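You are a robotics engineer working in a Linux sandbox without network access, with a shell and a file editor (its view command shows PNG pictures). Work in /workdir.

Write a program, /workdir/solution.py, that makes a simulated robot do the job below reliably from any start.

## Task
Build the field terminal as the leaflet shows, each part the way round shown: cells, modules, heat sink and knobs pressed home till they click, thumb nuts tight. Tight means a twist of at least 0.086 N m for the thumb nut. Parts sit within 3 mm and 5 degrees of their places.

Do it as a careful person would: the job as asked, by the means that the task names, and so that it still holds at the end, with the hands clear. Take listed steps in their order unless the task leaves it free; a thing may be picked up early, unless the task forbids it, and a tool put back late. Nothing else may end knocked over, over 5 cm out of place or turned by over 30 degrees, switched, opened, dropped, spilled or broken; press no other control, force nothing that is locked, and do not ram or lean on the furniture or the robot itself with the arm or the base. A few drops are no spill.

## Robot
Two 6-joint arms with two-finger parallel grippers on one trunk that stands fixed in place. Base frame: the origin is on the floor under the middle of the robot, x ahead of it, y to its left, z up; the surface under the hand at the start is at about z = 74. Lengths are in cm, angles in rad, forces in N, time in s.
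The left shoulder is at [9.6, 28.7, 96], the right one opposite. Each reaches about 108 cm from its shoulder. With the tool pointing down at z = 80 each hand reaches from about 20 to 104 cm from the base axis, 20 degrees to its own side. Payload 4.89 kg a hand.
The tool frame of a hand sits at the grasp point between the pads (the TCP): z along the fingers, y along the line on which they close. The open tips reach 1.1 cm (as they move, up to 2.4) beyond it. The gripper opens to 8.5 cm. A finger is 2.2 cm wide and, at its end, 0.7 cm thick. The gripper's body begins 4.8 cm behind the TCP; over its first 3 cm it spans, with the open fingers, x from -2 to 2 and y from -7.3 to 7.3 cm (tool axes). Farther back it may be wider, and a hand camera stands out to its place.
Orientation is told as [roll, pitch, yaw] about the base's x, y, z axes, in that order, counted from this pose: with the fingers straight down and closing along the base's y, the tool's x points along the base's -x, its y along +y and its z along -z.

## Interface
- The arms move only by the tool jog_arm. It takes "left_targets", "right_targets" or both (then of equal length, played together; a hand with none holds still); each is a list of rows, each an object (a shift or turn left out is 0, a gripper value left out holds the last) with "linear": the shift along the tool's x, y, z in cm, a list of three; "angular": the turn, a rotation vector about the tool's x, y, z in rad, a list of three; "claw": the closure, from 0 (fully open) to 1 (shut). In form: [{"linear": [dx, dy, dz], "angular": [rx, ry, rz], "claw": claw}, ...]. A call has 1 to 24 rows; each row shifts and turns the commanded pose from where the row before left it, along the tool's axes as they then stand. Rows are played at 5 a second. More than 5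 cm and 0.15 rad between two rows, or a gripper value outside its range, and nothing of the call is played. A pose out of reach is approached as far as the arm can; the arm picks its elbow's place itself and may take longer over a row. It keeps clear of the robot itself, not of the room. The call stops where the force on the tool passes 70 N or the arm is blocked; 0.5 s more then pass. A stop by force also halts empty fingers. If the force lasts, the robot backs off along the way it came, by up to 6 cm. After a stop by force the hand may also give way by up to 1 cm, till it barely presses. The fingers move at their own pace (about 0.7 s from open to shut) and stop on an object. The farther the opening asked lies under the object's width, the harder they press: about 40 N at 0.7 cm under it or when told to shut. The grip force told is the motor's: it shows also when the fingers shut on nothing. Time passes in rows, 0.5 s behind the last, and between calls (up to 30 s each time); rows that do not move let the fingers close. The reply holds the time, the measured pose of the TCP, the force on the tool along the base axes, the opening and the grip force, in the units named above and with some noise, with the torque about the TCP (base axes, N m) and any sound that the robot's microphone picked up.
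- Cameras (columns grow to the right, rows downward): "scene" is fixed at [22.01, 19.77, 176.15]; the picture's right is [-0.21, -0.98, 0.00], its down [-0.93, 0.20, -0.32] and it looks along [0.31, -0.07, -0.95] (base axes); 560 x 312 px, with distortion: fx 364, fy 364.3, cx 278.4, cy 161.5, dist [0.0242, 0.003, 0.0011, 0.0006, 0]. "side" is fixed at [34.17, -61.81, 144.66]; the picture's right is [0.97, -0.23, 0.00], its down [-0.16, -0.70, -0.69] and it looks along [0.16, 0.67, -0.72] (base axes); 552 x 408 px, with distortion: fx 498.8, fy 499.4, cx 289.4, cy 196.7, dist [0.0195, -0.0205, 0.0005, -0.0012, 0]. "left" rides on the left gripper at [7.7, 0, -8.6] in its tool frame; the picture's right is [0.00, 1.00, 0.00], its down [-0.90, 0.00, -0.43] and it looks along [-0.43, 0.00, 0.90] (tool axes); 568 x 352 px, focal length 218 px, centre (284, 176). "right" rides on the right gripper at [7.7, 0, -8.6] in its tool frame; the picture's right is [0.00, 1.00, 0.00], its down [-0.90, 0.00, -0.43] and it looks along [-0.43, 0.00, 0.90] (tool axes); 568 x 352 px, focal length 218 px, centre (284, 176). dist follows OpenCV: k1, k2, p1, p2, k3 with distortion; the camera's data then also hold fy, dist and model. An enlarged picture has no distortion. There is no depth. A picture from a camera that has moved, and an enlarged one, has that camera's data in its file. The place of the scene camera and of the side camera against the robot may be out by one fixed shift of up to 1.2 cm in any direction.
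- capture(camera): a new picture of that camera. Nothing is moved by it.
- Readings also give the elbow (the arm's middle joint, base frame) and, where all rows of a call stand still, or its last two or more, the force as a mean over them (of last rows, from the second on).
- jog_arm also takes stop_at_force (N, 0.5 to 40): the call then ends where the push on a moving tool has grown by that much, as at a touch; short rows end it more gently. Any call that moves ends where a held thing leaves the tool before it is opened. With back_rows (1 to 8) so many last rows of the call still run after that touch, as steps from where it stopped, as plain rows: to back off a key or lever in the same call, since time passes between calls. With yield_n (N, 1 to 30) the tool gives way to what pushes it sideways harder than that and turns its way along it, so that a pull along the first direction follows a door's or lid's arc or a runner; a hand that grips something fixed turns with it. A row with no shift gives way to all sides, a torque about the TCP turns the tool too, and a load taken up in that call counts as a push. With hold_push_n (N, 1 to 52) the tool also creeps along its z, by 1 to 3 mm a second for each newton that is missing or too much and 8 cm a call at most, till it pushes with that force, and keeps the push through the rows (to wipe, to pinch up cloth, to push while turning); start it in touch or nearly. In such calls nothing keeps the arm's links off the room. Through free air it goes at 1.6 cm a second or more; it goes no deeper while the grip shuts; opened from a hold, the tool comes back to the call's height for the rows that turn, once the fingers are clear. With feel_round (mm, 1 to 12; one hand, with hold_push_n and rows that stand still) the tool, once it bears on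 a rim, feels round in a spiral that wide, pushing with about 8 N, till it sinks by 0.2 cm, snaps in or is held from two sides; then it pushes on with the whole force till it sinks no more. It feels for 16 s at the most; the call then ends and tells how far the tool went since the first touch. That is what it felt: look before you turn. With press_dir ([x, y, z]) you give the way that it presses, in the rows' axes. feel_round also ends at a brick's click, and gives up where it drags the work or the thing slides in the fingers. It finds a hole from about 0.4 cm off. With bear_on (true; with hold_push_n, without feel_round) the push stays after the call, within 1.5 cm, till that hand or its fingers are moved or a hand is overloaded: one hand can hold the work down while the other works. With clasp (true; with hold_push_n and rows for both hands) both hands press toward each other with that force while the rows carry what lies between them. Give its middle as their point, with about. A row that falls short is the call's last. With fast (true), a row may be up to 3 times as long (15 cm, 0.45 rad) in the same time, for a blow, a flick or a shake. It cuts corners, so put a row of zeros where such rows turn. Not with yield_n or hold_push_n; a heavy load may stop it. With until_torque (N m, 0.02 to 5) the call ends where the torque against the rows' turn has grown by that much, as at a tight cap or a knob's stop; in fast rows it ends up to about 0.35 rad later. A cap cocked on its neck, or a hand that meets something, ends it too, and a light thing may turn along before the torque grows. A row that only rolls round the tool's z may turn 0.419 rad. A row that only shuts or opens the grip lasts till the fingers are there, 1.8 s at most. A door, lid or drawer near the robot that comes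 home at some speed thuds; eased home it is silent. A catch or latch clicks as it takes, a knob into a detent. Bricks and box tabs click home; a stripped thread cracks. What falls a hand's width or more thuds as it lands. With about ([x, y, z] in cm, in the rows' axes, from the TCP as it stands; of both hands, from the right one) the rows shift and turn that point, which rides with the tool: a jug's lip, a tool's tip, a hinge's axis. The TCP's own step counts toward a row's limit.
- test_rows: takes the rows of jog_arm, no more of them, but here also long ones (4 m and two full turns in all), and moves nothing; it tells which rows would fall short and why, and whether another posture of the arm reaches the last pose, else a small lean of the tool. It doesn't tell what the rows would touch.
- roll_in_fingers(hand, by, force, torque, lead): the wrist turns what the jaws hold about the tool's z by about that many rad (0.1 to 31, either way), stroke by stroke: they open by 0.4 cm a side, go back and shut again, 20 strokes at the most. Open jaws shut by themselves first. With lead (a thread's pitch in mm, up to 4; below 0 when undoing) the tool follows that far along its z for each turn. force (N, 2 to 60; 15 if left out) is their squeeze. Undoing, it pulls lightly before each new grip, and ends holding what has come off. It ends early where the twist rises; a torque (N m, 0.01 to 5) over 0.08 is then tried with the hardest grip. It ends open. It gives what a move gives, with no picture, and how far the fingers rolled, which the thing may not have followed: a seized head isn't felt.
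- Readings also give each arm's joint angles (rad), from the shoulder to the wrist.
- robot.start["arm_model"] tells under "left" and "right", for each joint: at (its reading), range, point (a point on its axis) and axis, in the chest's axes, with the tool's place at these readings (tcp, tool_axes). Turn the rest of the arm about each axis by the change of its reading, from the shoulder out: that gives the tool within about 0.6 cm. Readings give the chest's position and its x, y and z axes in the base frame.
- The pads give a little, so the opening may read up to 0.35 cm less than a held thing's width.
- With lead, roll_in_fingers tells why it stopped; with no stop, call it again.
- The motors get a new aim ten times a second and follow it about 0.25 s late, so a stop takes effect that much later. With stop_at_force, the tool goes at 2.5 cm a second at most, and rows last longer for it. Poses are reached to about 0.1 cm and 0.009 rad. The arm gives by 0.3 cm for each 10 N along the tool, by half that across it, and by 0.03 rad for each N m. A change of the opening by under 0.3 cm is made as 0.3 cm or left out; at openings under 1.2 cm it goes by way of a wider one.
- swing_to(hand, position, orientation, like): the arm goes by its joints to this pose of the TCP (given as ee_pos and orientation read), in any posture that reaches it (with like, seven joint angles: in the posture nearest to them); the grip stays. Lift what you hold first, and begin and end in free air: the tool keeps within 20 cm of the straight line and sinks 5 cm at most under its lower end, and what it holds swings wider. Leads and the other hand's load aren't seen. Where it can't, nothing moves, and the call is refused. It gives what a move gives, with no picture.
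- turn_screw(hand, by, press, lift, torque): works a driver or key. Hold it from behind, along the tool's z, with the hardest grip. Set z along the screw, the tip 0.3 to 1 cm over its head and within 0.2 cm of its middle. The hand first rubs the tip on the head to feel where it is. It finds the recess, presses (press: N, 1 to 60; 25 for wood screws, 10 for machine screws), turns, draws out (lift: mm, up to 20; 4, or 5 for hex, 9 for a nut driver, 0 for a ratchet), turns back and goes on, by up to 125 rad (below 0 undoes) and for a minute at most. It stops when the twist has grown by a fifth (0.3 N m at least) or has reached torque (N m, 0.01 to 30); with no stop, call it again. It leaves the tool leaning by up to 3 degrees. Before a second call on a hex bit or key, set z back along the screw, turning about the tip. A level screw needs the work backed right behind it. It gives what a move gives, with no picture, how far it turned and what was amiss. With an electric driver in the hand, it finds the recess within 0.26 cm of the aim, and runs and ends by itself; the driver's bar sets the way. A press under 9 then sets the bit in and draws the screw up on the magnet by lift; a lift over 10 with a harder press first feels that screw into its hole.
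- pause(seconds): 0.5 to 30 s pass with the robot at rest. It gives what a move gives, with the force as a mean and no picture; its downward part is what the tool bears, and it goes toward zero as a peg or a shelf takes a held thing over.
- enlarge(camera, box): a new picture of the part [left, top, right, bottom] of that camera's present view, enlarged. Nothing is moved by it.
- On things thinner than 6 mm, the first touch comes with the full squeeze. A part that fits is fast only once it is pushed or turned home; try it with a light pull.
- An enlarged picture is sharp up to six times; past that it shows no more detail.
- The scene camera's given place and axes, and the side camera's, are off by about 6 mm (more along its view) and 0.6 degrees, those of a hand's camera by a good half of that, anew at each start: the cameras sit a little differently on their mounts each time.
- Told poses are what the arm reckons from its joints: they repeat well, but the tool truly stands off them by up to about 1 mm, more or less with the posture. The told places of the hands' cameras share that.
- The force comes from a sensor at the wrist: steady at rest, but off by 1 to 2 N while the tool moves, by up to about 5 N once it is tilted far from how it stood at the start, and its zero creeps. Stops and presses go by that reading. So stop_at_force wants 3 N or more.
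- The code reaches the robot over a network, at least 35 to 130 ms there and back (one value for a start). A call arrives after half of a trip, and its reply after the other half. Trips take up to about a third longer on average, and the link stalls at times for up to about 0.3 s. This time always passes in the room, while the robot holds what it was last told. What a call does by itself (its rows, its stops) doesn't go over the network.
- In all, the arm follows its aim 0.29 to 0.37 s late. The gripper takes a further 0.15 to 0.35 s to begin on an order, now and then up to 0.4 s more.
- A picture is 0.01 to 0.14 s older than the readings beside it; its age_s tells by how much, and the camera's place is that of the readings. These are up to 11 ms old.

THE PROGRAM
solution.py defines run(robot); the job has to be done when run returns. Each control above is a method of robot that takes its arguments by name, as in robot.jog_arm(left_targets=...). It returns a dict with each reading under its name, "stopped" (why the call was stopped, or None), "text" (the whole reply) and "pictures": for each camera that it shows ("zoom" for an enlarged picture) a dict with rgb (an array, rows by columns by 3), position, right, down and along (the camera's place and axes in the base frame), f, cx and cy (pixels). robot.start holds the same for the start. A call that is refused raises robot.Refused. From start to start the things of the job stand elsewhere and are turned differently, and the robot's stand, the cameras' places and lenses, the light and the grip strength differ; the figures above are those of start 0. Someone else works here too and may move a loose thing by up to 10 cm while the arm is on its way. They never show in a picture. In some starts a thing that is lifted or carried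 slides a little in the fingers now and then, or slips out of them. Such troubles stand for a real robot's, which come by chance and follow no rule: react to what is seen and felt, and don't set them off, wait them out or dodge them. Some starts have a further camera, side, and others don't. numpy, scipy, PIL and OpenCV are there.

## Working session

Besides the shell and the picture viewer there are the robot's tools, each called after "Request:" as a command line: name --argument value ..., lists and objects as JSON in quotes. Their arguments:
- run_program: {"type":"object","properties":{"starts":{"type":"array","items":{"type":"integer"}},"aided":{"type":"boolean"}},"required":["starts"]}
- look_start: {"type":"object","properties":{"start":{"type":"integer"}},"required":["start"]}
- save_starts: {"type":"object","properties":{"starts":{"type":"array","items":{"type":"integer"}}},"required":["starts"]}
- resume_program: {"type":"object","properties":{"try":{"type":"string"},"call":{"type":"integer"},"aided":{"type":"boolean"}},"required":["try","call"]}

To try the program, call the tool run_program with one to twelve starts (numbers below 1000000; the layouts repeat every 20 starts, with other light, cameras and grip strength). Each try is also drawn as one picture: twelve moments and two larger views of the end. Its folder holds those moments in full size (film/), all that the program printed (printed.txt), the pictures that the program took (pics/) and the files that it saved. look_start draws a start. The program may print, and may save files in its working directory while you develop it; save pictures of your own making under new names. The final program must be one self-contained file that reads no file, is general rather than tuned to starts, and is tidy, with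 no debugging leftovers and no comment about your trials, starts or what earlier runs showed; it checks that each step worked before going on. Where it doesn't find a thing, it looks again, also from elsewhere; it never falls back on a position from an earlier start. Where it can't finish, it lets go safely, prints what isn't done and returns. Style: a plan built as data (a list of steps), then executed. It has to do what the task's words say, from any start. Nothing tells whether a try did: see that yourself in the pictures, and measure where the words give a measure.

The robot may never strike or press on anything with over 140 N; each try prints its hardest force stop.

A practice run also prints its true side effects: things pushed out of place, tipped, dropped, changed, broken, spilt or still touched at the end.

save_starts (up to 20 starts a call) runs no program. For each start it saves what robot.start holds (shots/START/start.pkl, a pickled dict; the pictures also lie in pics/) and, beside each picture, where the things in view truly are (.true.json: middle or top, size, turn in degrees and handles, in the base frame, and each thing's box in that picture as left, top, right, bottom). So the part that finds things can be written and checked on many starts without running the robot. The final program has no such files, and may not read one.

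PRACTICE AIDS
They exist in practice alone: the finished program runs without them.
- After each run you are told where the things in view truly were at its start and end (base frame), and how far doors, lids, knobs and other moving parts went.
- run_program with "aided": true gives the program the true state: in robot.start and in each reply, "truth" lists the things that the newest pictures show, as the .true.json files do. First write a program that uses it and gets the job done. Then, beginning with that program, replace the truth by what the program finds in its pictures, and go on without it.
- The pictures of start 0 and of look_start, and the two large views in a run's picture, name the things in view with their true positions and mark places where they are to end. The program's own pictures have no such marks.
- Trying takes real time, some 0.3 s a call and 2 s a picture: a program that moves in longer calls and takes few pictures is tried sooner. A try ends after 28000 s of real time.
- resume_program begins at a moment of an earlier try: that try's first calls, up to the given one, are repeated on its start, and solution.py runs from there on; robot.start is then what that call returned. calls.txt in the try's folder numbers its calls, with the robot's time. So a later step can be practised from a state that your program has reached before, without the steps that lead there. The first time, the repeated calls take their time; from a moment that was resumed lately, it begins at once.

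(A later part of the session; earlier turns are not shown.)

```bash
cd /workdir; ls -la dev runs; cat dev/build.sh; cat dev/p1_geom.py dev/p2_models.py
```

```text
dev:
total 88
drwxr-xr-x 2 agent agent 4096 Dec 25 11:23 .
drwxr-xr-x 7 agent agent 4096 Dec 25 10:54 ..
-rw-r--r-- 1 agent agent 1900 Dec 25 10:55 base.py
-rwxr-xr-x 1 agent agent  240 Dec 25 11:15 build.sh
-rw-r--r-- 1 agent agent 3589 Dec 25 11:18 lib.py
-rw-r--r-- 1 agent agent 6751 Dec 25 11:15 old_param_models.py
-rw-r--r-- 1 agent agent 7150 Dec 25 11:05 p1_geom.py
-rw-r--r-- 1 agent agent 5762 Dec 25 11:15 p2_models.py
-rw-r--r-- 1 agent agent 7654 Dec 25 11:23 p3_see.py
-rw-r--r-- 1 agent agent 8376 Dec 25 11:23 p4_find.py
-rw-r--r-- 1 agent agent 5073 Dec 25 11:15 p5_hand.py
-rw-r--r-- 1 agent agent  908 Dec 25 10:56 sheet.py
-rw-r--r-- 1 agent agent 2231 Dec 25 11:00 tri.py
-rw-r--r-- 1 agent agent 1365 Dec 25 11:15 x_collect.py
-rw-r--r-- 1 agent agent 1322 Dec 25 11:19 x_collect2.py

runs:
total 92
drwxr-xr-x 23 agent agent 4096 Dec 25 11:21 .
drwxr-xr-x  7 agent agent 4096 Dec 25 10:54 ..
drwxr-xr-x  4 agent agent 4096 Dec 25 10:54 002_start0
drwxr-xr-x  4 agent agent 4096 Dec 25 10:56 003_start0
drwxr-xr-x  4 agent agent 4096 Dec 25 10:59 004_start0
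drwxr-xr-x  4 agent agent 4096 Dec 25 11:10 005_start0
drwxr-xr-x  4 agent agent 4096 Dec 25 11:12 006_start1
drwxr-xr-x  4 agent agent 4096 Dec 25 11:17 007_start0
drwxr-xr-x  4 agent agent 4096 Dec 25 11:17 007_start1
drwxr-xr-x  4 agent agent 4096 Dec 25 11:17 007_start2
drwxr-xr-x  4 agent agent 4096 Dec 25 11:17 007_start3
drwxr-xr-x  4 agent agent 4096 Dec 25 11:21 008_start10
drwxr-xr-x  4 agent agent 4096 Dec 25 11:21 008_start11
drwxr-xr-x  4 agent agent 4096 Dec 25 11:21 008_start12
drwxr-xr-x  4 agent agent 4096 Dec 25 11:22 008_start13
drwxr-xr-x  4 agent agent 4096 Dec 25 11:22 008_start14
drwxr-xr-x  4 agent agent 4096 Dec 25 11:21 008_start15
drwxr-xr-x  4 agent agent 4096 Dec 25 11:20 008_start4
drwxr-xr-x  4 agent agent 4096 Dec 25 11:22 008_start5
drwxr-xr-x  4 agent agent 4096 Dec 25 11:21 008_start6
drwxr-xr-x  4 agent agent 4096 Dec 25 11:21 008_start7
drwxr-xr-x  4 agent agent 4096 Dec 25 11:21 008_start8
drwxr-xr-x  4 agent agent 4096 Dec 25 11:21 008_start9
#!/bin/bash
# usage: build.sh file... : joins the parts into solution.py
cd /workdir; : > solution.py
for f in "$@"; do cat $f >> solution.py; printf '\n\n' >> solution.py; done
python3 -c "import ast;ast.parse(open('solution.py').read())"
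import numpy as np
import cv2
from scipy.spatial.transform import Rotation

# ----------------------------------------------------------------------------
# Poses: 4 x 4 matrices, lengths in cm
# ----------------------------------------------------------------------------

TABLE = 74.0
DOWN = np.diag([-1.0, 1.0, -1.0, 1.0])


def shift(x=0.0, y=0.0, z=0.0):
    pose = np.eye(4)
    pose[:3, 3] = x, y, z
    return pose


def turn(x=0.0, y=0.0, z=0.0):
    pose = np.eye(4)
    pose[:3, :3] = cv2.Rodrigues(np.array([x, y, z], float))[0]
    return pose


def twist(six):
    return shift(*six[:3]) @ turn(*six[3:])


def inv(pose):
    out = np.eye(4)
    out[:3, :3] = pose[:3, :3].T
    out[:3, 3] = -pose[:3, :3].T @ pose[:3, 3]
    return out


def apply(pose, points):
    return np.asarray(points, float) @ pose[:3, :3].T + pose[:3, 3]


def rotvec(pose):
    return Rotation.from_matrix(pose[:3, :3]).as_rotvec()


def heading(pose):
    return np.arctan2(pose[1, 0], pose[0, 0])


def wrap(angle, period=2 * np.pi):
    return (angle + period / 2) % period - period / 2


def on_table(x, y, yaw, lift=0.0):
    return shift(x, y, TABLE + lift) @ turn(z=yaw)


def unit(v):
    return v / np.maximum(np.linalg.norm(v, axis=-1, keepdims=True), 1e-9)


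# ----------------------------------------------------------------------------
# Shapes: every thing is a list of coloured convex prisms
# ----------------------------------------------------------------------------

class Prism:
    """A convex solid between two polygons. A shiny one has no steady brightness; one without a
    colour only hides what lies behind it. `traced` and `foot` tell which edges are looked for."""

    def __init__(self, lower, upper, colour=None, shiny=False, traced=True, foot=False):
        n = len(lower)
        self.corners = np.vstack([lower, upper])
        self.colour = np.array(colour if colour is not None else (np.nan,) * 3, float)
        self.shiny, self.traced, self.foot = shiny, traced and colour is not None, foot
        self.middle, self.top = self.corners.mean(0), upper.mean(0)
        self.radius = np.linalg.norm(self.corners - self.middle, axis=1).max()
        i = np.arange(n)
        j = (i + 1) % n
        cap = np.cross(lower[1] - lower[0], lower[2] - lower[1])
        normals = unit(np.vstack([np.cross(lower[j] - lower, upper - lower), cap, cap]))
        anchors = np.vstack([lower, lower[0], upper[0]])
        self.normals = normals * np.sign(((anchors - self.middle) * normals).sum(1))[:, None]
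        self.offsets = (self.normals * anchors).sum(1)
        self.edges = np.vstack([np.c_[i, j, i, i * 0 + n], np.c_[i + n, j + n, i, i * 0 + n + 1],
                                np.c_[j, j + n, i, j]])
        self.level = np.repeat([0, 1, 2], n)

    def moved(self, pose):
        n = len(self.corners) // 2
        corners = apply(pose, self.corners)
        colour = None if np.isnan(self.colour[0]) else self.colour
        return Prism(corners[:n], corners[n:], colour, self.shiny, self.traced, self.foot)


def prism(outline, z0, z1, colour=None, top=None, **more):
    top = outline if top is None else top
    return Prism(np.c_[outline, np.full(len(outline), z0)], np.c_[top, np.full(len(top), z1)], colour, **more)


def rectangle(x, y, w, d, bevel=0.0):
    w, d = w / 2, d / 2
    if not bevel:
        return np.array([(w, -d), (w, d), (-w, d), (-w, -d)]) + (x, y)
    half = [(w, bevel - d), (w, d - bevel), (w - bevel, d), (bevel - w, d)]
    return np.vstack([half, -np.array(half)]) + (x, y)


def circle(x, y, diameter, n=32):
    angles = np.arange(n) * 2 * np.pi / n
    radius = diameter / (1 + np.cos(np.pi / n))
    return np.c_[x + radius * np.cos(angles), y + radius * np.sin(angles)]


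def box(x, y, w, d, z0, z1, colour=None, **more):
    return prism(rectangle(x, y, w, d), z0, z1, colour, **more)


def disc(x, y, diameter, z0, z1, colour=None, top=None, n=32, **more):
    return prism(circle(x, y, diameter, n), z0, z1, colour, circle(x, y, top or diameter, n), **more)


def wall(outer, inner, z0, z1, colour, **more):
    n = len(outer)
    return [prism(np.array([outer[i], outer[(i + 1) % n], inner[(i + 1) % n], inner[i]]), z0, z1, colour, **more)
            for i in range(n)]


def frame(x, y, w, d, thick, z0, z1, colour, **more):
    return wall(rectangle(x, y, w, d), rectangle(x, y, w - 2 * thick, d - 2 * thick), z0, z1, colour, **more)


def cast(scene, origin, rays):
    """First hits of unit rays in a scene of (prisms, pose): distance, colour, shininess and owner."""
    n = len(rays)
    far, colour = np.full(n, np.inf), np.tile(BENCH, (n, 1))
    shiny, owner = np.zeros(n, bool), np.full(n, -1)
    for index, (solids, pose) in enumerate(scene):
        eye, local = apply(inv(pose), origin), rays @ pose[:3, :3]
        for solid in solids:
            to = solid.middle - eye
            near = np.flatnonzero(to @ to - (local @ to) ** 2 < solid.radius ** 2)
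            if not len(near):
                continue
            slope = local[near] @ solid.normals.T
            t = (solid.offsets - solid.normals @ eye) / np.where(np.abs(slope) < 1e-9, 1e-9, slope)
            entries = np.where(slope <= -1e-9, t, 0.0)
            enter = entries.max(1)
            leave = np.where(slope > -1e-9, t, np.inf).min(1)
            hit = (enter < leave) & (enter < far[near])
            near = near[hit]
            light = 0.65 + 0.35 * np.maximum(solid.normals[entries[hit].argmax(1)] @ pose[2, :3], 0)
            colour[near] = light[:, None] * solid.colour
            far[near], shiny[near], owner[near] = enter[hit], solid.shiny, index
    return far, colour, shiny, owner


def outline_points(solids, eye, spacing):
    """Points along the outlines of the solids as seen from the eye, with the direction
    of each edge and the direction across it that leads off the solid."""
    starts, ends, middles = [], [], []
    for solid in solids:
        if solid.traced:
            front = solid.normals @ eye > solid.offsets
            outline = front[solid.edges[:, 2]] != front[solid.edges[:, 3]]
            crease = ~outline & (solid.level == 1) & front[-1]
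            chosen = crease | outline & (solid.foot | (solid.level > 0))
            edges = solid.edges[chosen]
            starts.append(solid.corners[edges[:, 0]])
            ends.append(solid.corners[edges[:, 1]])
            middles.append(np.where(crease[chosen, None], solid.top, solid.middle))
    starts, ends, middles = np.vstack(starts), np.vstack(ends), np.vstack(middles)
    lengths = np.linalg.norm(ends - starts, axis=1)
    counts = np.where(lengths > 0.06, np.maximum(np.round(lengths / spacing), 1), 0).astype(int)
    which = np.repeat(np.arange(len(counts)), counts)
    share = (np.arange(len(which)) - (np.cumsum(counts) - counts)[which] + 0.5) / counts[which]
    points = starts[which] + (ends - starts)[which] * share[:, None]
    along = unit((ends - starts)[which])
    across = unit(np.cross(along, points - eye))
    across *= np.sign((across * (points - middles[which])).sum(1))[:, None]
    return points, along, across


BENCH = np.array([170.0, 170.0, 163.0])
GREEN, LEAF, BOARD, CREAM = (45, 80, 45), (60, 100, 58), (35, 42, 38), (185, 175, 155)
BLACK, SLATE, STEEL, WHITE = (42, 42, 43), (100, 104, 112), (160, 160, 160), (220, 215, 205)
YELLOW, BLUE, NAVY, ORANGE = (200, 165, 40), (65, 120, 195), (38, 70, 125), (225, 120, 40)
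BRASS, COPPER, RED, CRIMSON = (190, 135, 45), (175, 110, 45), (175, 40, 38), (125, 28, 30)
CORNERS = [(1, 1), (-1, -1), (-1, 1), (1, -1)]

# The case's own frame: x to the right and y to the back as the leaflet shows it, z up from the bench.
FLOOR, RIM, STUD_TOP, SHAFT_TOP, PLATE_THICK = 0.57, 3.47, 4.98, 5.1, 0.65
STUDS = [(5.45 * a, 7.75 * b) for a, b in CORNERS]
SHAFTS = [(4.1, 0.0), (-4.1, 0.0)]


def pin(x, y, diameter, z0, z1):
    return [disc(x, y, diameter, z0, z1 - 0.15, STEEL, n=16, shiny=True),
            disc(x, y, diameter, z1 - 0.15, z1, STEEL, top=diameter - 0.2, n=16, shiny=True)]


def case_shape():
    solids = wall(rectangle(0, 0, 13.06, 17.46, 0.46), rectangle(0, 0, 12.56, 16.96, 0.31), 0.1, RIM, GREEN)
    solids += [box(0, 0, 12.4, 16.8, 0, FLOOR, BOARD, traced=False)]
    solids += frame(-2.3, 4.8, 3.48, 2.48, 0.2, FLOOR, 0.94, CREAM)
    solids += frame(2.8, 4.8, 1.88, 2.48, 0.2, FLOOR, 0.94, CREAM)
    solids += [box(-4.65, 4.8, 0.31, 2.6, FLOOR, 0.59, WHITE), box(2.8, 6.7, 1.81, 0.31, FLOOR, 0.59, YELLOW)]
    solids += wall(circle(0, 0.3, 3.09, 24), circle(0, 0.3, 2.7, 24), FLOOR, 1.07, SLATE)
    for y in (-3.1, -6.2):
        solids += [box(0, y, 6.72, 0.8, FLOOR, 0.66, CREAM)]
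        solids += [box(3.5, y, 0.27, 2, FLOOR, 1.93, RED), box(-3.5, y, 0.27, 2, FLOOR, 1.93, BLACK)]
        solids += [box(2.4 * a, y + 1.105 * b, 0.78, 0.29, FLOOR, 1.62, CREAM) for a, b in CORNERS]
    for y in (4.1, -4.1):
        for a, b in CORNERS:
            solids += [box(5.355 * a, y + 2.655 * b, 0.79, 0.79, FLOOR, 2.65, SLATE),
                       box(5.605 * a, y + 2.655 * b, 0.29, 0.79, 2.65, 3.15, SLATE),
                       box(5.355 * a, y + 2.905 * b, 0.79, 0.29, 2.65, 3.15, SLATE)]
    for x, y in STUDS:
        solids += [disc(x, y, 0.85, FLOOR, RIM, (120, 80, 25), n=6, traced=False)] + pin(x, y, 0.5, RIM, STUD_TOP)
    for x, y in SHAFTS:
        solids += [box(x, y, 1.17, 1.17, FLOOR, 1.34, STEEL, shiny=True)] + pin(x, y, 0.6, 1.34, SHAFT_TOP)
    return solids


def processor_shape():
    return [box(0, 0, 3, 2, 0, 0.38, BLACK, traced=False), box(0, 0, 4.2, 3.2, 0.38, 0.54, CRIMSON),
            box(-1.73, 0, 0.5, 2.56, 0.54, 0.94, WHITE), box(0.31, 0, 1.98, 1.98, 0.54, 0.74, STEEL, shiny=True),
            *frame(0.31, 0, 3.04, 3.04, 0.17, 0.54, 1.02, BLACK)]


def radio_shape():
    return [box(0, 0, 1.4, 2, 0, 0.38, BLACK, traced=False), box(0, 0, 2.4, 3.2, 0.38, 0.54, NAVY),
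            box(0, 1.12, 1.8, 0.5, 0.54, 0.8, YELLOW), box(0, -0.46, 2.14, 2.08, 0.54, 1.04, STEEL, shiny=True)]


def sink_shape():
    grid = np.linspace(-1.15, 1.15, 6)
    return [box(0, 0, 2.6, 2.6, 0, 0.25, COPPER, foot=True)] + [
        box(x, y, 0.3, 0.3, 0.25, 1.2, COPPER) for x in grid for y in grid]


def speaker_shape():
    return [disc(0, 0, 2.6, 0, 1.28, BLACK, foot=True), disc(0, 0, 2.12, 1.28, 1.33, STEEL, shiny=True)]


def cell_shape():
    lying = shift(z=0.91) @ turn(y=np.pi / 2)
    return [disc(0, 0, 1.82, -3.2, 2.13, BLUE, foot=True).moved(lying),
            disc(0, 0, 1.82, 2.13, 3.2, RED).moved(lying)]


def display_shape():
    return [box(0, 0, 10.8, 5.4, 0, 0.79, STEEL, shiny=True, traced=False), box(0, 0, 10.37, 4.95, 0.79, 0.8, BLACK)]


def keyboard_shape():
    keys = [box(x, y, 0.79, 0.85, 0.8, 1.08, WHITE) for x in np.arange(-4.5, 5) for y in (-0.55, 0.55, 1.65)]
    keys += [box(x, -1.65, 1.78, 0.85, 0.8, 1.08, WHITE) for x in (-4, 4)]
    return [box(0, 0, 10.8, 5.4, 0, 0.8, (55, 55, 56), foot=True), box(0, -1.65, 5.77, 0.85, 0.8, 1.08, ORANGE)] + keys


def plate_shape():
    top = PLATE_THICK

    def strip(x0, x1, y0, y1):
        return box((x0 + x1) / 2, (y0 + y1) / 2, x1 - x0, y1 - y0, 0, top, LEAF, foot=True)

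    def end(y, side):
        outline = [(6.53, y), (6.53, 8.27), (6.07, 8.73), (-6.07, 8.73), (-6.53, 8.27), (-6.53, y)]
        return prism(side * np.array(outline), 0, top, LEAF, foot=True)

    solids = [end(6.3, 1), end(6.47, -1), strip(-6.53, 6.53, -1.73, 1.9)]
    solids += [strip(4.9, 6.53, 1.9, 6.3), strip(-6.53, -4.9, 1.9, 6.3)]
    solids += [strip(5.07, 6.53, -6.47, -1.73), strip(-6.53, -5.07, -6.47, -1.73)]
    solids += [disc(x, y, 0.6, top, top + 0.005, (20, 25, 20), n=16) for x, y in STUDS]
    solids += [disc(x, y, 0.82, top, top + 0.005, (20, 25, 20), n=16) for x, y in SHAFTS]
    solids += [box(0.4 * i, 0.1, 0.16, 1.8, top, top + 0.005, (40, 45, 40)) for i in range(-3, 4)]
    return solids + [box(0, -8.13, 5.8, 0.52, top, top + 0.01, ORANGE)]


def nut_shape():
    return [disc(0, 0, 1.15, 0, 0.25, BRASS, traced=False), disc(0, 0, 1.57, 0.25, 1.06, BRASS, foot=True),
            disc(0, 0, 0.56, 1.06, 1.065, (60, 40, 15), n=16)]


def knob_shape():
    return [disc(0, 0, 1.79, 0, 1.3, BLACK, foot=True), disc(0, 0, 1.79, 1.3, 1.4, BLACK, top=1.55)]


def tip_reach(opening):
    """How far the fingertips stand beyond the TCP."""
    return 2.4 - 5.715 + np.sqrt(5.715 ** 2 - (opening / 2 - 0.55) ** 2)


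def gripper_shape(opening):
    tip, y = tip_reach(opening), opening / 2
    solids = [box(0, 0, 4.4, 5.4, -16, -5.1)]
    for side in (-1, 1):
        solids += [box(0, side * (y + 0.38), 2.4, 0.86, tip - 3.9, tip + 0.1),
                   box(0, side * (y + 1.1), 1.9, 0.8, tip - 4.2, tip - 0.5),
                   box(0, side * (y + 1.7), 3.2, 3.7, tip - 6.2, tip - 3.7),
                   prism(rectangle(0, side * 3.9, 4.2, 7.2), -8.5, tip - 5, top=rectangle(0, side * (y + 1.7), 3.6, 3.7))]
    return solids
```

```bash
cd /workdir; cat dev/p3_see.py dev/p4_find.py
```

```text
# ----------------------------------------------------------------------------
# Pictures, and fitting shapes to the edges in them
# ----------------------------------------------------------------------------

class View:
    """One picture of a hand camera. `mount` corrects the camera's told place."""

    def __init__(self, picture, mount=np.eye(4), clutter=()):
        self.rgb = picture['rgb']
        self.f, self.centre = picture['f'], np.array([picture['cx'], picture['cy']]) - 0.5
        self.size = np.array(self.rgb.shape[1::-1])
        self.told = shift(*picture['position'])
        axes = np.c_[picture['right'], picture['down'], picture['along']]
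        self.told[:3, :3] = Rotation.from_matrix(axes).as_matrix()
        self.pose = self.told @ mount
        self.clutter = list(clutter)
        self.blurs, self.tones, self.hidden = {}, None, None

    def pixels(self, points):
        return self.centre + self.f * points[..., :2] / np.maximum(points[..., 2:], 0.1)

    def project(self, points):
        return self.pixels(apply(inv(self.pose), points))

    def rays(self, pixels):
        flat = (np.asarray(pixels, float) - self.centre) / self.f
        return unit(np.c_[flat, np.ones(len(flat))]) @ self.pose[:3, :3].T

    def at_height(self, pixels, z):
        rays = self.rays(pixels)
        return self.pose[:3, 3] + rays * (z - self.pose[2, 3]) / np.minimum(rays[:, 2:], -1e-3)

    def inside(self, pixels, margin=0):
        return ((pixels >= margin) & (pixels <= self.size - 1 - margin)).all(-1)

    def shown(self, pixels):
        """Whether these pixels lie in the picture and not behind the hand."""
        if self.hidden is None:
            self.hidden = np.zeros(self.rgb.shape[:2], np.uint8)
            for solids, pose in self.clutter:
                for solid in solids:
                    corners = self.project(apply(pose, solid.corners)).clip(-9999, 9999).astype(np.int32)
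                    cv2.fillConvexPoly(self.hidden, cv2.convexHull(corners), 1)
        column, row = np.moveaxis(np.clip(pixels + 0.5, 0, self.size - 1).astype(int), -1, 0)
        return self.inside(pixels) & (self.hidden[row, column] == 0)

    def sample(self, pixels, blur=0.7):
        blur = round(blur * 2) / 2 + 0.2
        if blur not in self.blurs:
            self.blurs[blur] = cv2.GaussianBlur(self.rgb.astype(np.float32), (0, 0), blur)
        return lookup(self.blurs[blur], pixels)


def lookup(image, pixels):
    flat = np.asarray(pixels, np.float32).reshape(-1, 2)
    grid = np.zeros((len(flat) // 1024 + 1, 1024, 2), np.float32)
    grid.reshape(-1, 2)[:len(flat)] = flat
    values = cv2.remap(image, grid, None, cv2.INTER_LINEAR, borderMode=cv2.BORDER_REPLICATE)
    return values.reshape(-1, 3)[:len(flat)].reshape(*pixels.shape[:-1], 3)


class Edges:
    """The edges of a shape that a view should show, with the change of colour across each."""

    def __init__(self, view, solids, pose, spacing, around=()):
        origin = view.pose[:3, 3]
        points, along, across = outline_points(solids, apply(inv(pose), origin), spacing)
        keep = view.inside(view.project(apply(pose, points)), 3)
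        points, along, across = points[keep], along[keep], across[keep]
        scene = [(solids, pose)] + list(around) + view.clutter
        sides = apply(pose, np.vstack([points - 0.03 * across, points + 0.03 * across])) - origin
        far, colour, shiny, owner = (a.reshape(2, len(points), *a.shape[1:]) for a in cast(scene, origin, unit(sides)))
        distance = np.linalg.norm(sides[:len(points)], axis=1)
        change = colour[1] - colour[0]
        keep = (owner[0] == 0) & (np.abs(far[0] - distance) < 0.6) & (far[1] > distance - 0.05)
        keep &= np.nan_to_num(np.linalg.norm(change, axis=1)) > 30
        self.view, self.points, self.along, self.across = view, points[keep], along[keep], across[keep]
        self.change, self.shiny = unit(change[keep]), shiny.any(0)[keep]

    def lay(self, to_camera):
        """Pixels, unit normals in the picture and pixels per cm."""
        points = apply(to_camera, self.points)
        pixels = self.view.pixels(points)
        along = unit(self.view.pixels(apply(to_camera, self.points + 0.01 * self.along)) - pixels)
        normals = np.c_[-along[:, 1], along[:, 0]]
        across = self.view.pixels(apply(to_camera, self.points + 0.01 * self.across)) - pixels
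        return pixels, normals * np.sign((normals * across).sum(1))[:, None], self.view.f / points[:, 2]

    def strength(self, steps):
        """How well steps of colour (edges along the first axis) suit the edges."""
        signed = np.einsum('n...c,nc->n...', steps, self.change)
        shiny = self.shiny.reshape(-1, *[1] * (signed.ndim - 1))
        return np.where(shiny, np.linalg.norm(steps, axis=-1), signed)

    def search(self, to_camera, reach):
        """Looks across each edge, up to `reach` cm, for the step of colour that suits it."""
        pixels, self.normals, self.scale = self.lay(to_camera)
        stride = np.maximum(reach * self.scale / 12, 0.25)
        offsets = stride[:, None] * np.arange(-14, 15)
        line = pixels[:, None] + offsets[..., None] * self.normals[:, None]
        side = self.normals[:, None, ::-1] * (1, -1) * np.maximum(stride, 1.0)[:, None, None]
        blur = max(0.5, 0.7 * np.median(stride))
        profile = sum(self.view.sample(line + k * side, blur) for k in (-1, 0, 1)) / 3
        steps = (profile[:, 2:] - profile[:, :-2]) * np.maximum(1.0 / stride, 1.0)[:, None, None]
        strength = self.strength(steps)
        inner = strength[:, 1:-1]
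        peaks = (inner >= strength[:, :-2]) & (inner > strength[:, 2:]) & (inner > 6)
        merit = peaks * np.sqrt(np.maximum(inner, 0)) * np.exp(-0.5 * (np.arange(-12, 13) / 8) ** 2)
        best, rows = merit.argmax(1), np.arange(len(pixels))
        a, b, c = (strength[rows, best + k] for k in range(3))
        offset = (best - 12 + 0.5 * (a - c) / np.minimum(a - 2 * b + c, -1e-6)) * stride
        self.found = pixels + offset[:, None] * self.normals
        self.weight = peaks.any(1) * np.clip(b / 30, 0, 1) * self.view.inside(self.found, 2)

    def misses(self, to_camera):
        pixels = self.view.pixels(apply(to_camera, self.points))
        return ((pixels - self.found) * self.normals).sum(1) / self.scale


def solve(groups, place, x, prior, spread, reaches):
    """Adjusts the parameters x till the edges lie on those of the pictures. `place(x, view)` gives the
    shape's pose before the camera. Returns x and the share of the edges that were met."""
    groups = [g for g in groups if len(g.points)]
    if not groups:
        return x, 0.0

    def misses(x):
        return np.concatenate([g.misses(place(x, g.view)) for g in groups])

    for reach in reaches:
        for g in groups:
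            g.search(place(x, g.view), reach)
        weight = np.concatenate([g.weight for g in groups])
        noise = np.hypot(0.4 / np.concatenate([g.scale for g in groups]), 0.012)
        base = misses(x)
        slopes = np.array([misses(x + step) - base for step in 1e-4 * np.eye(len(x))]).T / 1e-4
        step = np.zeros(len(x))
        for width in np.linspace(0.8, 0.25, 6) * reach:
            miss = base + slopes @ step
            trust = weight / (1 + (miss / np.maximum(width, 1.5 * noise)) ** 2) ** 2 / (3 * noise) ** 2
            normal = slopes.T @ (slopes * trust[:, None]) + np.diag(spread ** -2.0)
            step -= np.linalg.solve(normal, slopes.T @ (trust * miss) + (x + step - prior) / spread ** 2)
        x = x + step
    return x, float(np.mean((weight > 0.2) & (np.abs(misses(x)) < 2 * noise + 0.01)))
# ----------------------------------------------------------------------------
# Finding things by their colours
# ----------------------------------------------------------------------------

def tones(rgb):
    """Redness, yellowness and the log of the brightness."""
    r, g, b = np.moveaxis(np.asarray(rgb, np.float32), -1, 0)
    total = r + g + b + 60
    return np.stack([(r - g) / total, (g - b) / total, np.log(total)], -1)


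def balanced(view):
    """The picture's tones, with the light and the colour cast set by the bare bench."""
    if view.tones is None:
        image = cv2.GaussianBlur(view.rgb.astype(np.float32), (0, 0), 0.8)
        raw = tones(image)
        smooth = np.abs(raw[..., 2] - cv2.blur(raw[..., 2], (9, 9))) < 0.015
        plain = smooth & (np.abs(raw[..., :2]).max(-1) < 0.06)
        if plain.sum() < 500:
            plain = np.ones_like(plain)
        plain &= raw[..., 2] > np.percentile(raw[..., 2][plain], 90) - 0.35
        view.tones = tones(image * BENCH / np.median(image[plain], axis=0))
    return view.tones


def blobs(view, hue):
    """Middles (pixels) and areas (square cm on the bench) of the patches of one hue."""
    red, yellow, light = np.moveaxis(balanced(view), -1, 0)
    mask = {'warm': (yellow > 0.045) & (red + yellow > 0.08) & (red > -0.01),
            'blue': red + yellow < -0.12,
            'red': (red > 0.11) & (yellow < 0.045),
            'dark': (light < 5.75) & (np.abs(red) < 0.04) & (np.abs(yellow) < 0.04)}[hue].astype(np.uint8)
    if hue != 'dark':
        mask = cv2.morphologyEx(mask, cv2.MORPH_CLOSE, np.ones((5, 5), np.uint8))
    found = []
    for contour in cv2.findContours(mask, cv2.RETR_LIST, cv2.CHAIN_APPROX_SIMPLE)[0]:
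        if len(contour) >= 4:
            hull = cv2.convexHull(contour)[:, 0].astype(float)
            flat = view.at_height(hull, TABLE + 1)[:, :2].astype(np.float32)
            found.append((np.array(cv2.minAreaRect(contour)[0]), cv2.contourArea(flat)))
    return found


class Look:
    """What a shape looks like from above, as coloured probe points."""

    def __init__(self, solids):
        corners = np.vstack([solid.corners for solid in solids])
        low, high = corners.min(0), corners.max(0)
        self.radius = np.linalg.norm(corners[:, :2], axis=1).max()
        self.bounds = np.array([(x, y, z) for x in (low[0], high[0]) for y in (low[1], high[1]) for z in (low[2], high[2])])
        pitch = 0.07 if self.radius < 4 else 0.11
        x, y = np.meshgrid(np.arange(low[0] - 1.2, high[0] + 1.2, pitch), np.arange(low[1] - 1.2, high[1] + 1.2, pitch))
        origin = np.array([0.0, 0.0, 500.0])
        rays = unit(np.c_[x.ravel(), y.ravel(), np.full(x.size, high[2])] - origin)
        far, colour, shiny, owner = cast([(solids, np.eye(4))], origin, rays)
        gap = cv2.distanceTransform((owner < 0).reshape(x.shape).astype(np.uint8), cv2.DIST_L2, 3).ravel() * pitch
        points = origin + rays * np.where(owner < 0, 500 - high[2] / 2, far)[:, None]
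        used = (owner == 0) | (np.abs(gap - 0.8) < 0.2)
        groups = np.unique(colour.round(), axis=0, return_inverse=True)[1].ravel()
        chosen, weights = [], []
        for group in range(groups.max() + 1):
            members = np.flatnonzero((groups == group) & used)
            if len(members) > 0.01 * (owner == 0).sum():
                count = min(len(members), 40)
                chosen += list(np.random.default_rng(0).choice(members, count, replace=False))
                weights += [len(members) ** 0.25 / count] * count
        self.points, self.tones = points[chosen], tones(colour[chosen])
        self.weights = np.array(weights) / np.sum(weights)
        self.spread = np.empty_like(self.tones)
        self.spread[:, :2] = 0.03 + 0.35 * np.linalg.norm(self.tones[:, :2], axis=1, keepdims=True)
        self.spread[:, 2] = np.where(shiny[chosen], 0.6, 0.35)

    def likeness(self, view, places, lift):
        """For each place (x, y, yaw): 1 where the picture shows just these colours, down to 0."""
        x, y, yaw = (places[:, k, None] for k in range(3))
        u, v, w = self.points.T
        points = np.stack([x + u * np.cos(yaw) - v * np.sin(yaw), y + u * np.sin(yaw) + v * np.cos(yaw),
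                           TABLE + lift + w + 0 * x], -1)
        pixels = view.project(points)
        seen = lookup(balanced(view), pixels)
        alike = np.exp(-0.5 * (((seen - self.tones) / self.spread) ** 2).sum(-1))
        return np.where(view.shown(pixels), alike, 0.4) @ self.weights

    def search(self, view, places, lift, step, swing):
        """The best of these places, improved in ever finer steps, and its likeness."""
        around = np.array([(x, y, a) for x in (0, -1, 1) for y in (0, -1, 1) for a in (0, -1, 1)])
        scores = np.concatenate([self.likeness(view, part, lift) for part in np.array_split(places, len(places) // 2000 + 1)])
        results = []
        for best in places[np.argsort(-scores)[:3]]:
            for share in (0.7, 0.7, 0.4, 0.4, 0.2, 0.2):
                tried = best + share * around * (step, step, swing)
                scores = self.likeness(view, tried, lift)
                best = tried[scores.argmax()]
            results.append((scores.max(), best))
        return max(results, key=lambda result: result[0])


def spread_places(middle, reach, step, yaws, anchor=(0.0, 0.0)):
    """Places (x, y, yaw) that put the anchor of a shape on a grid round the middle."""
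    grid = np.arange(-round(reach / step), round(reach / step) + 1) * step
    x, y, yaw = (a.ravel() for a in np.meshgrid(middle[0] + grid, middle[1] + grid, yaws))
    return np.c_[x - anchor[0] * np.cos(yaw) + anchor[1] * np.sin(yaw),
                 y - anchor[0] * np.sin(yaw) - anchor[1] * np.cos(yaw), yaw]


class Kind:
    """A sort of thing. It looks the same after a turn by `period` (0 if round). Its `marks` are patches of
    colour to find it by: hue, least and greatest area, the patch's place on it and how far off that may seem."""

    def __init__(self, name, solids, period, marks, lift=0.0):
        self.name, self.solids, self.period, self.marks, self.lift = name, solids, period, marks, lift
        self.look = Look(solids)
        self.swing = min(0.26, 0.8 / self.look.radius) if period else 0.0
        self.step = min(0.6, 0.15 * self.look.radius + 0.05)

    def yaws(self):
        return np.arange(0, self.period, self.swing) if self.period else np.zeros(1)

    def sightings(self, views):
        """Where the views seem to show this kind, as (likeness, place), the likeliest first."""
        found = []
        for view in views:
            for hue, least, most, anchor, reach in self.marks:
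                for pixel, area in blobs(view, hue):
                    if least <= area <= most:
                        seed = view.at_height([pixel], TABLE + self.lift + anchor[2])[0]
                        places = spread_places(seed, reach, self.step, self.yaws(), anchor)
                        found.append(self.look.search(view, places, self.lift, self.step, self.swing))
        distinct = []
        for score, place in sorted(found, key=lambda sighting: -sighting[0]):
            if all(np.hypot(*(place - other)[:2]) > max(1.4, 0.6 * self.look.radius) for _, other in distinct):
                distinct.append((score, place))
        return distinct


TURN = 2 * np.pi
CASE = Kind('case', case_shape(), TURN, [('red', 0.15, 4, (3.5, -3.1, 1.7), 0.6), ('warm', 0.2, 1.2, (2.8, 6.7, 0.6), 0.6)])
CELL = Kind('cell', cell_shape(), TURN, [('blue', 4, 18, (-0.55, 0, 0.9), 0.6)])
PROCESSOR = Kind('processor module', processor_shape(), TURN, [('red', 4, 20, (0, 0, 0.5), 0.9)])
RADIO = Kind('radio module', radio_shape(), TURN, [('warm', 0.3, 2.5, (0, 1.12, 0.8), 0.3)])
SINK = Kind('heat sink', sink_shape(), TURN / 4, [('warm', 4, 15, (0, 0, 0.7), 0.3)])
SPEAKER = Kind('speaker', speaker_shape(), 0, [('dark', 3, 12, (0, 0, 0.7), 0.5)])
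DISPLAY = Kind('display', display_shape(), TURN / 2, [('dark', 20, 75, (0, 0, 0.8), 1.8)])
KEYBOARD = Kind('keyboard', keyboard_shape(), TURN, [('warm', 2.5, 9, (0, -1.65, 1.0), 0.6)])
PLATE = Kind('face plate', plate_shape(), TURN, [('warm', 1.2, 6, (0, -8.13, 0.65), 0.6)], lift=1.2)
KNOB = Kind('knob', knob_shape(), 0, [('dark', 1.5, 7, (0, 0, 0.7), 0.4)])
NUT = Kind('thumb nut', nut_shape(), 0, [('warm', 1.0, 5, (0, 0, 0.6), 0.4)])
```

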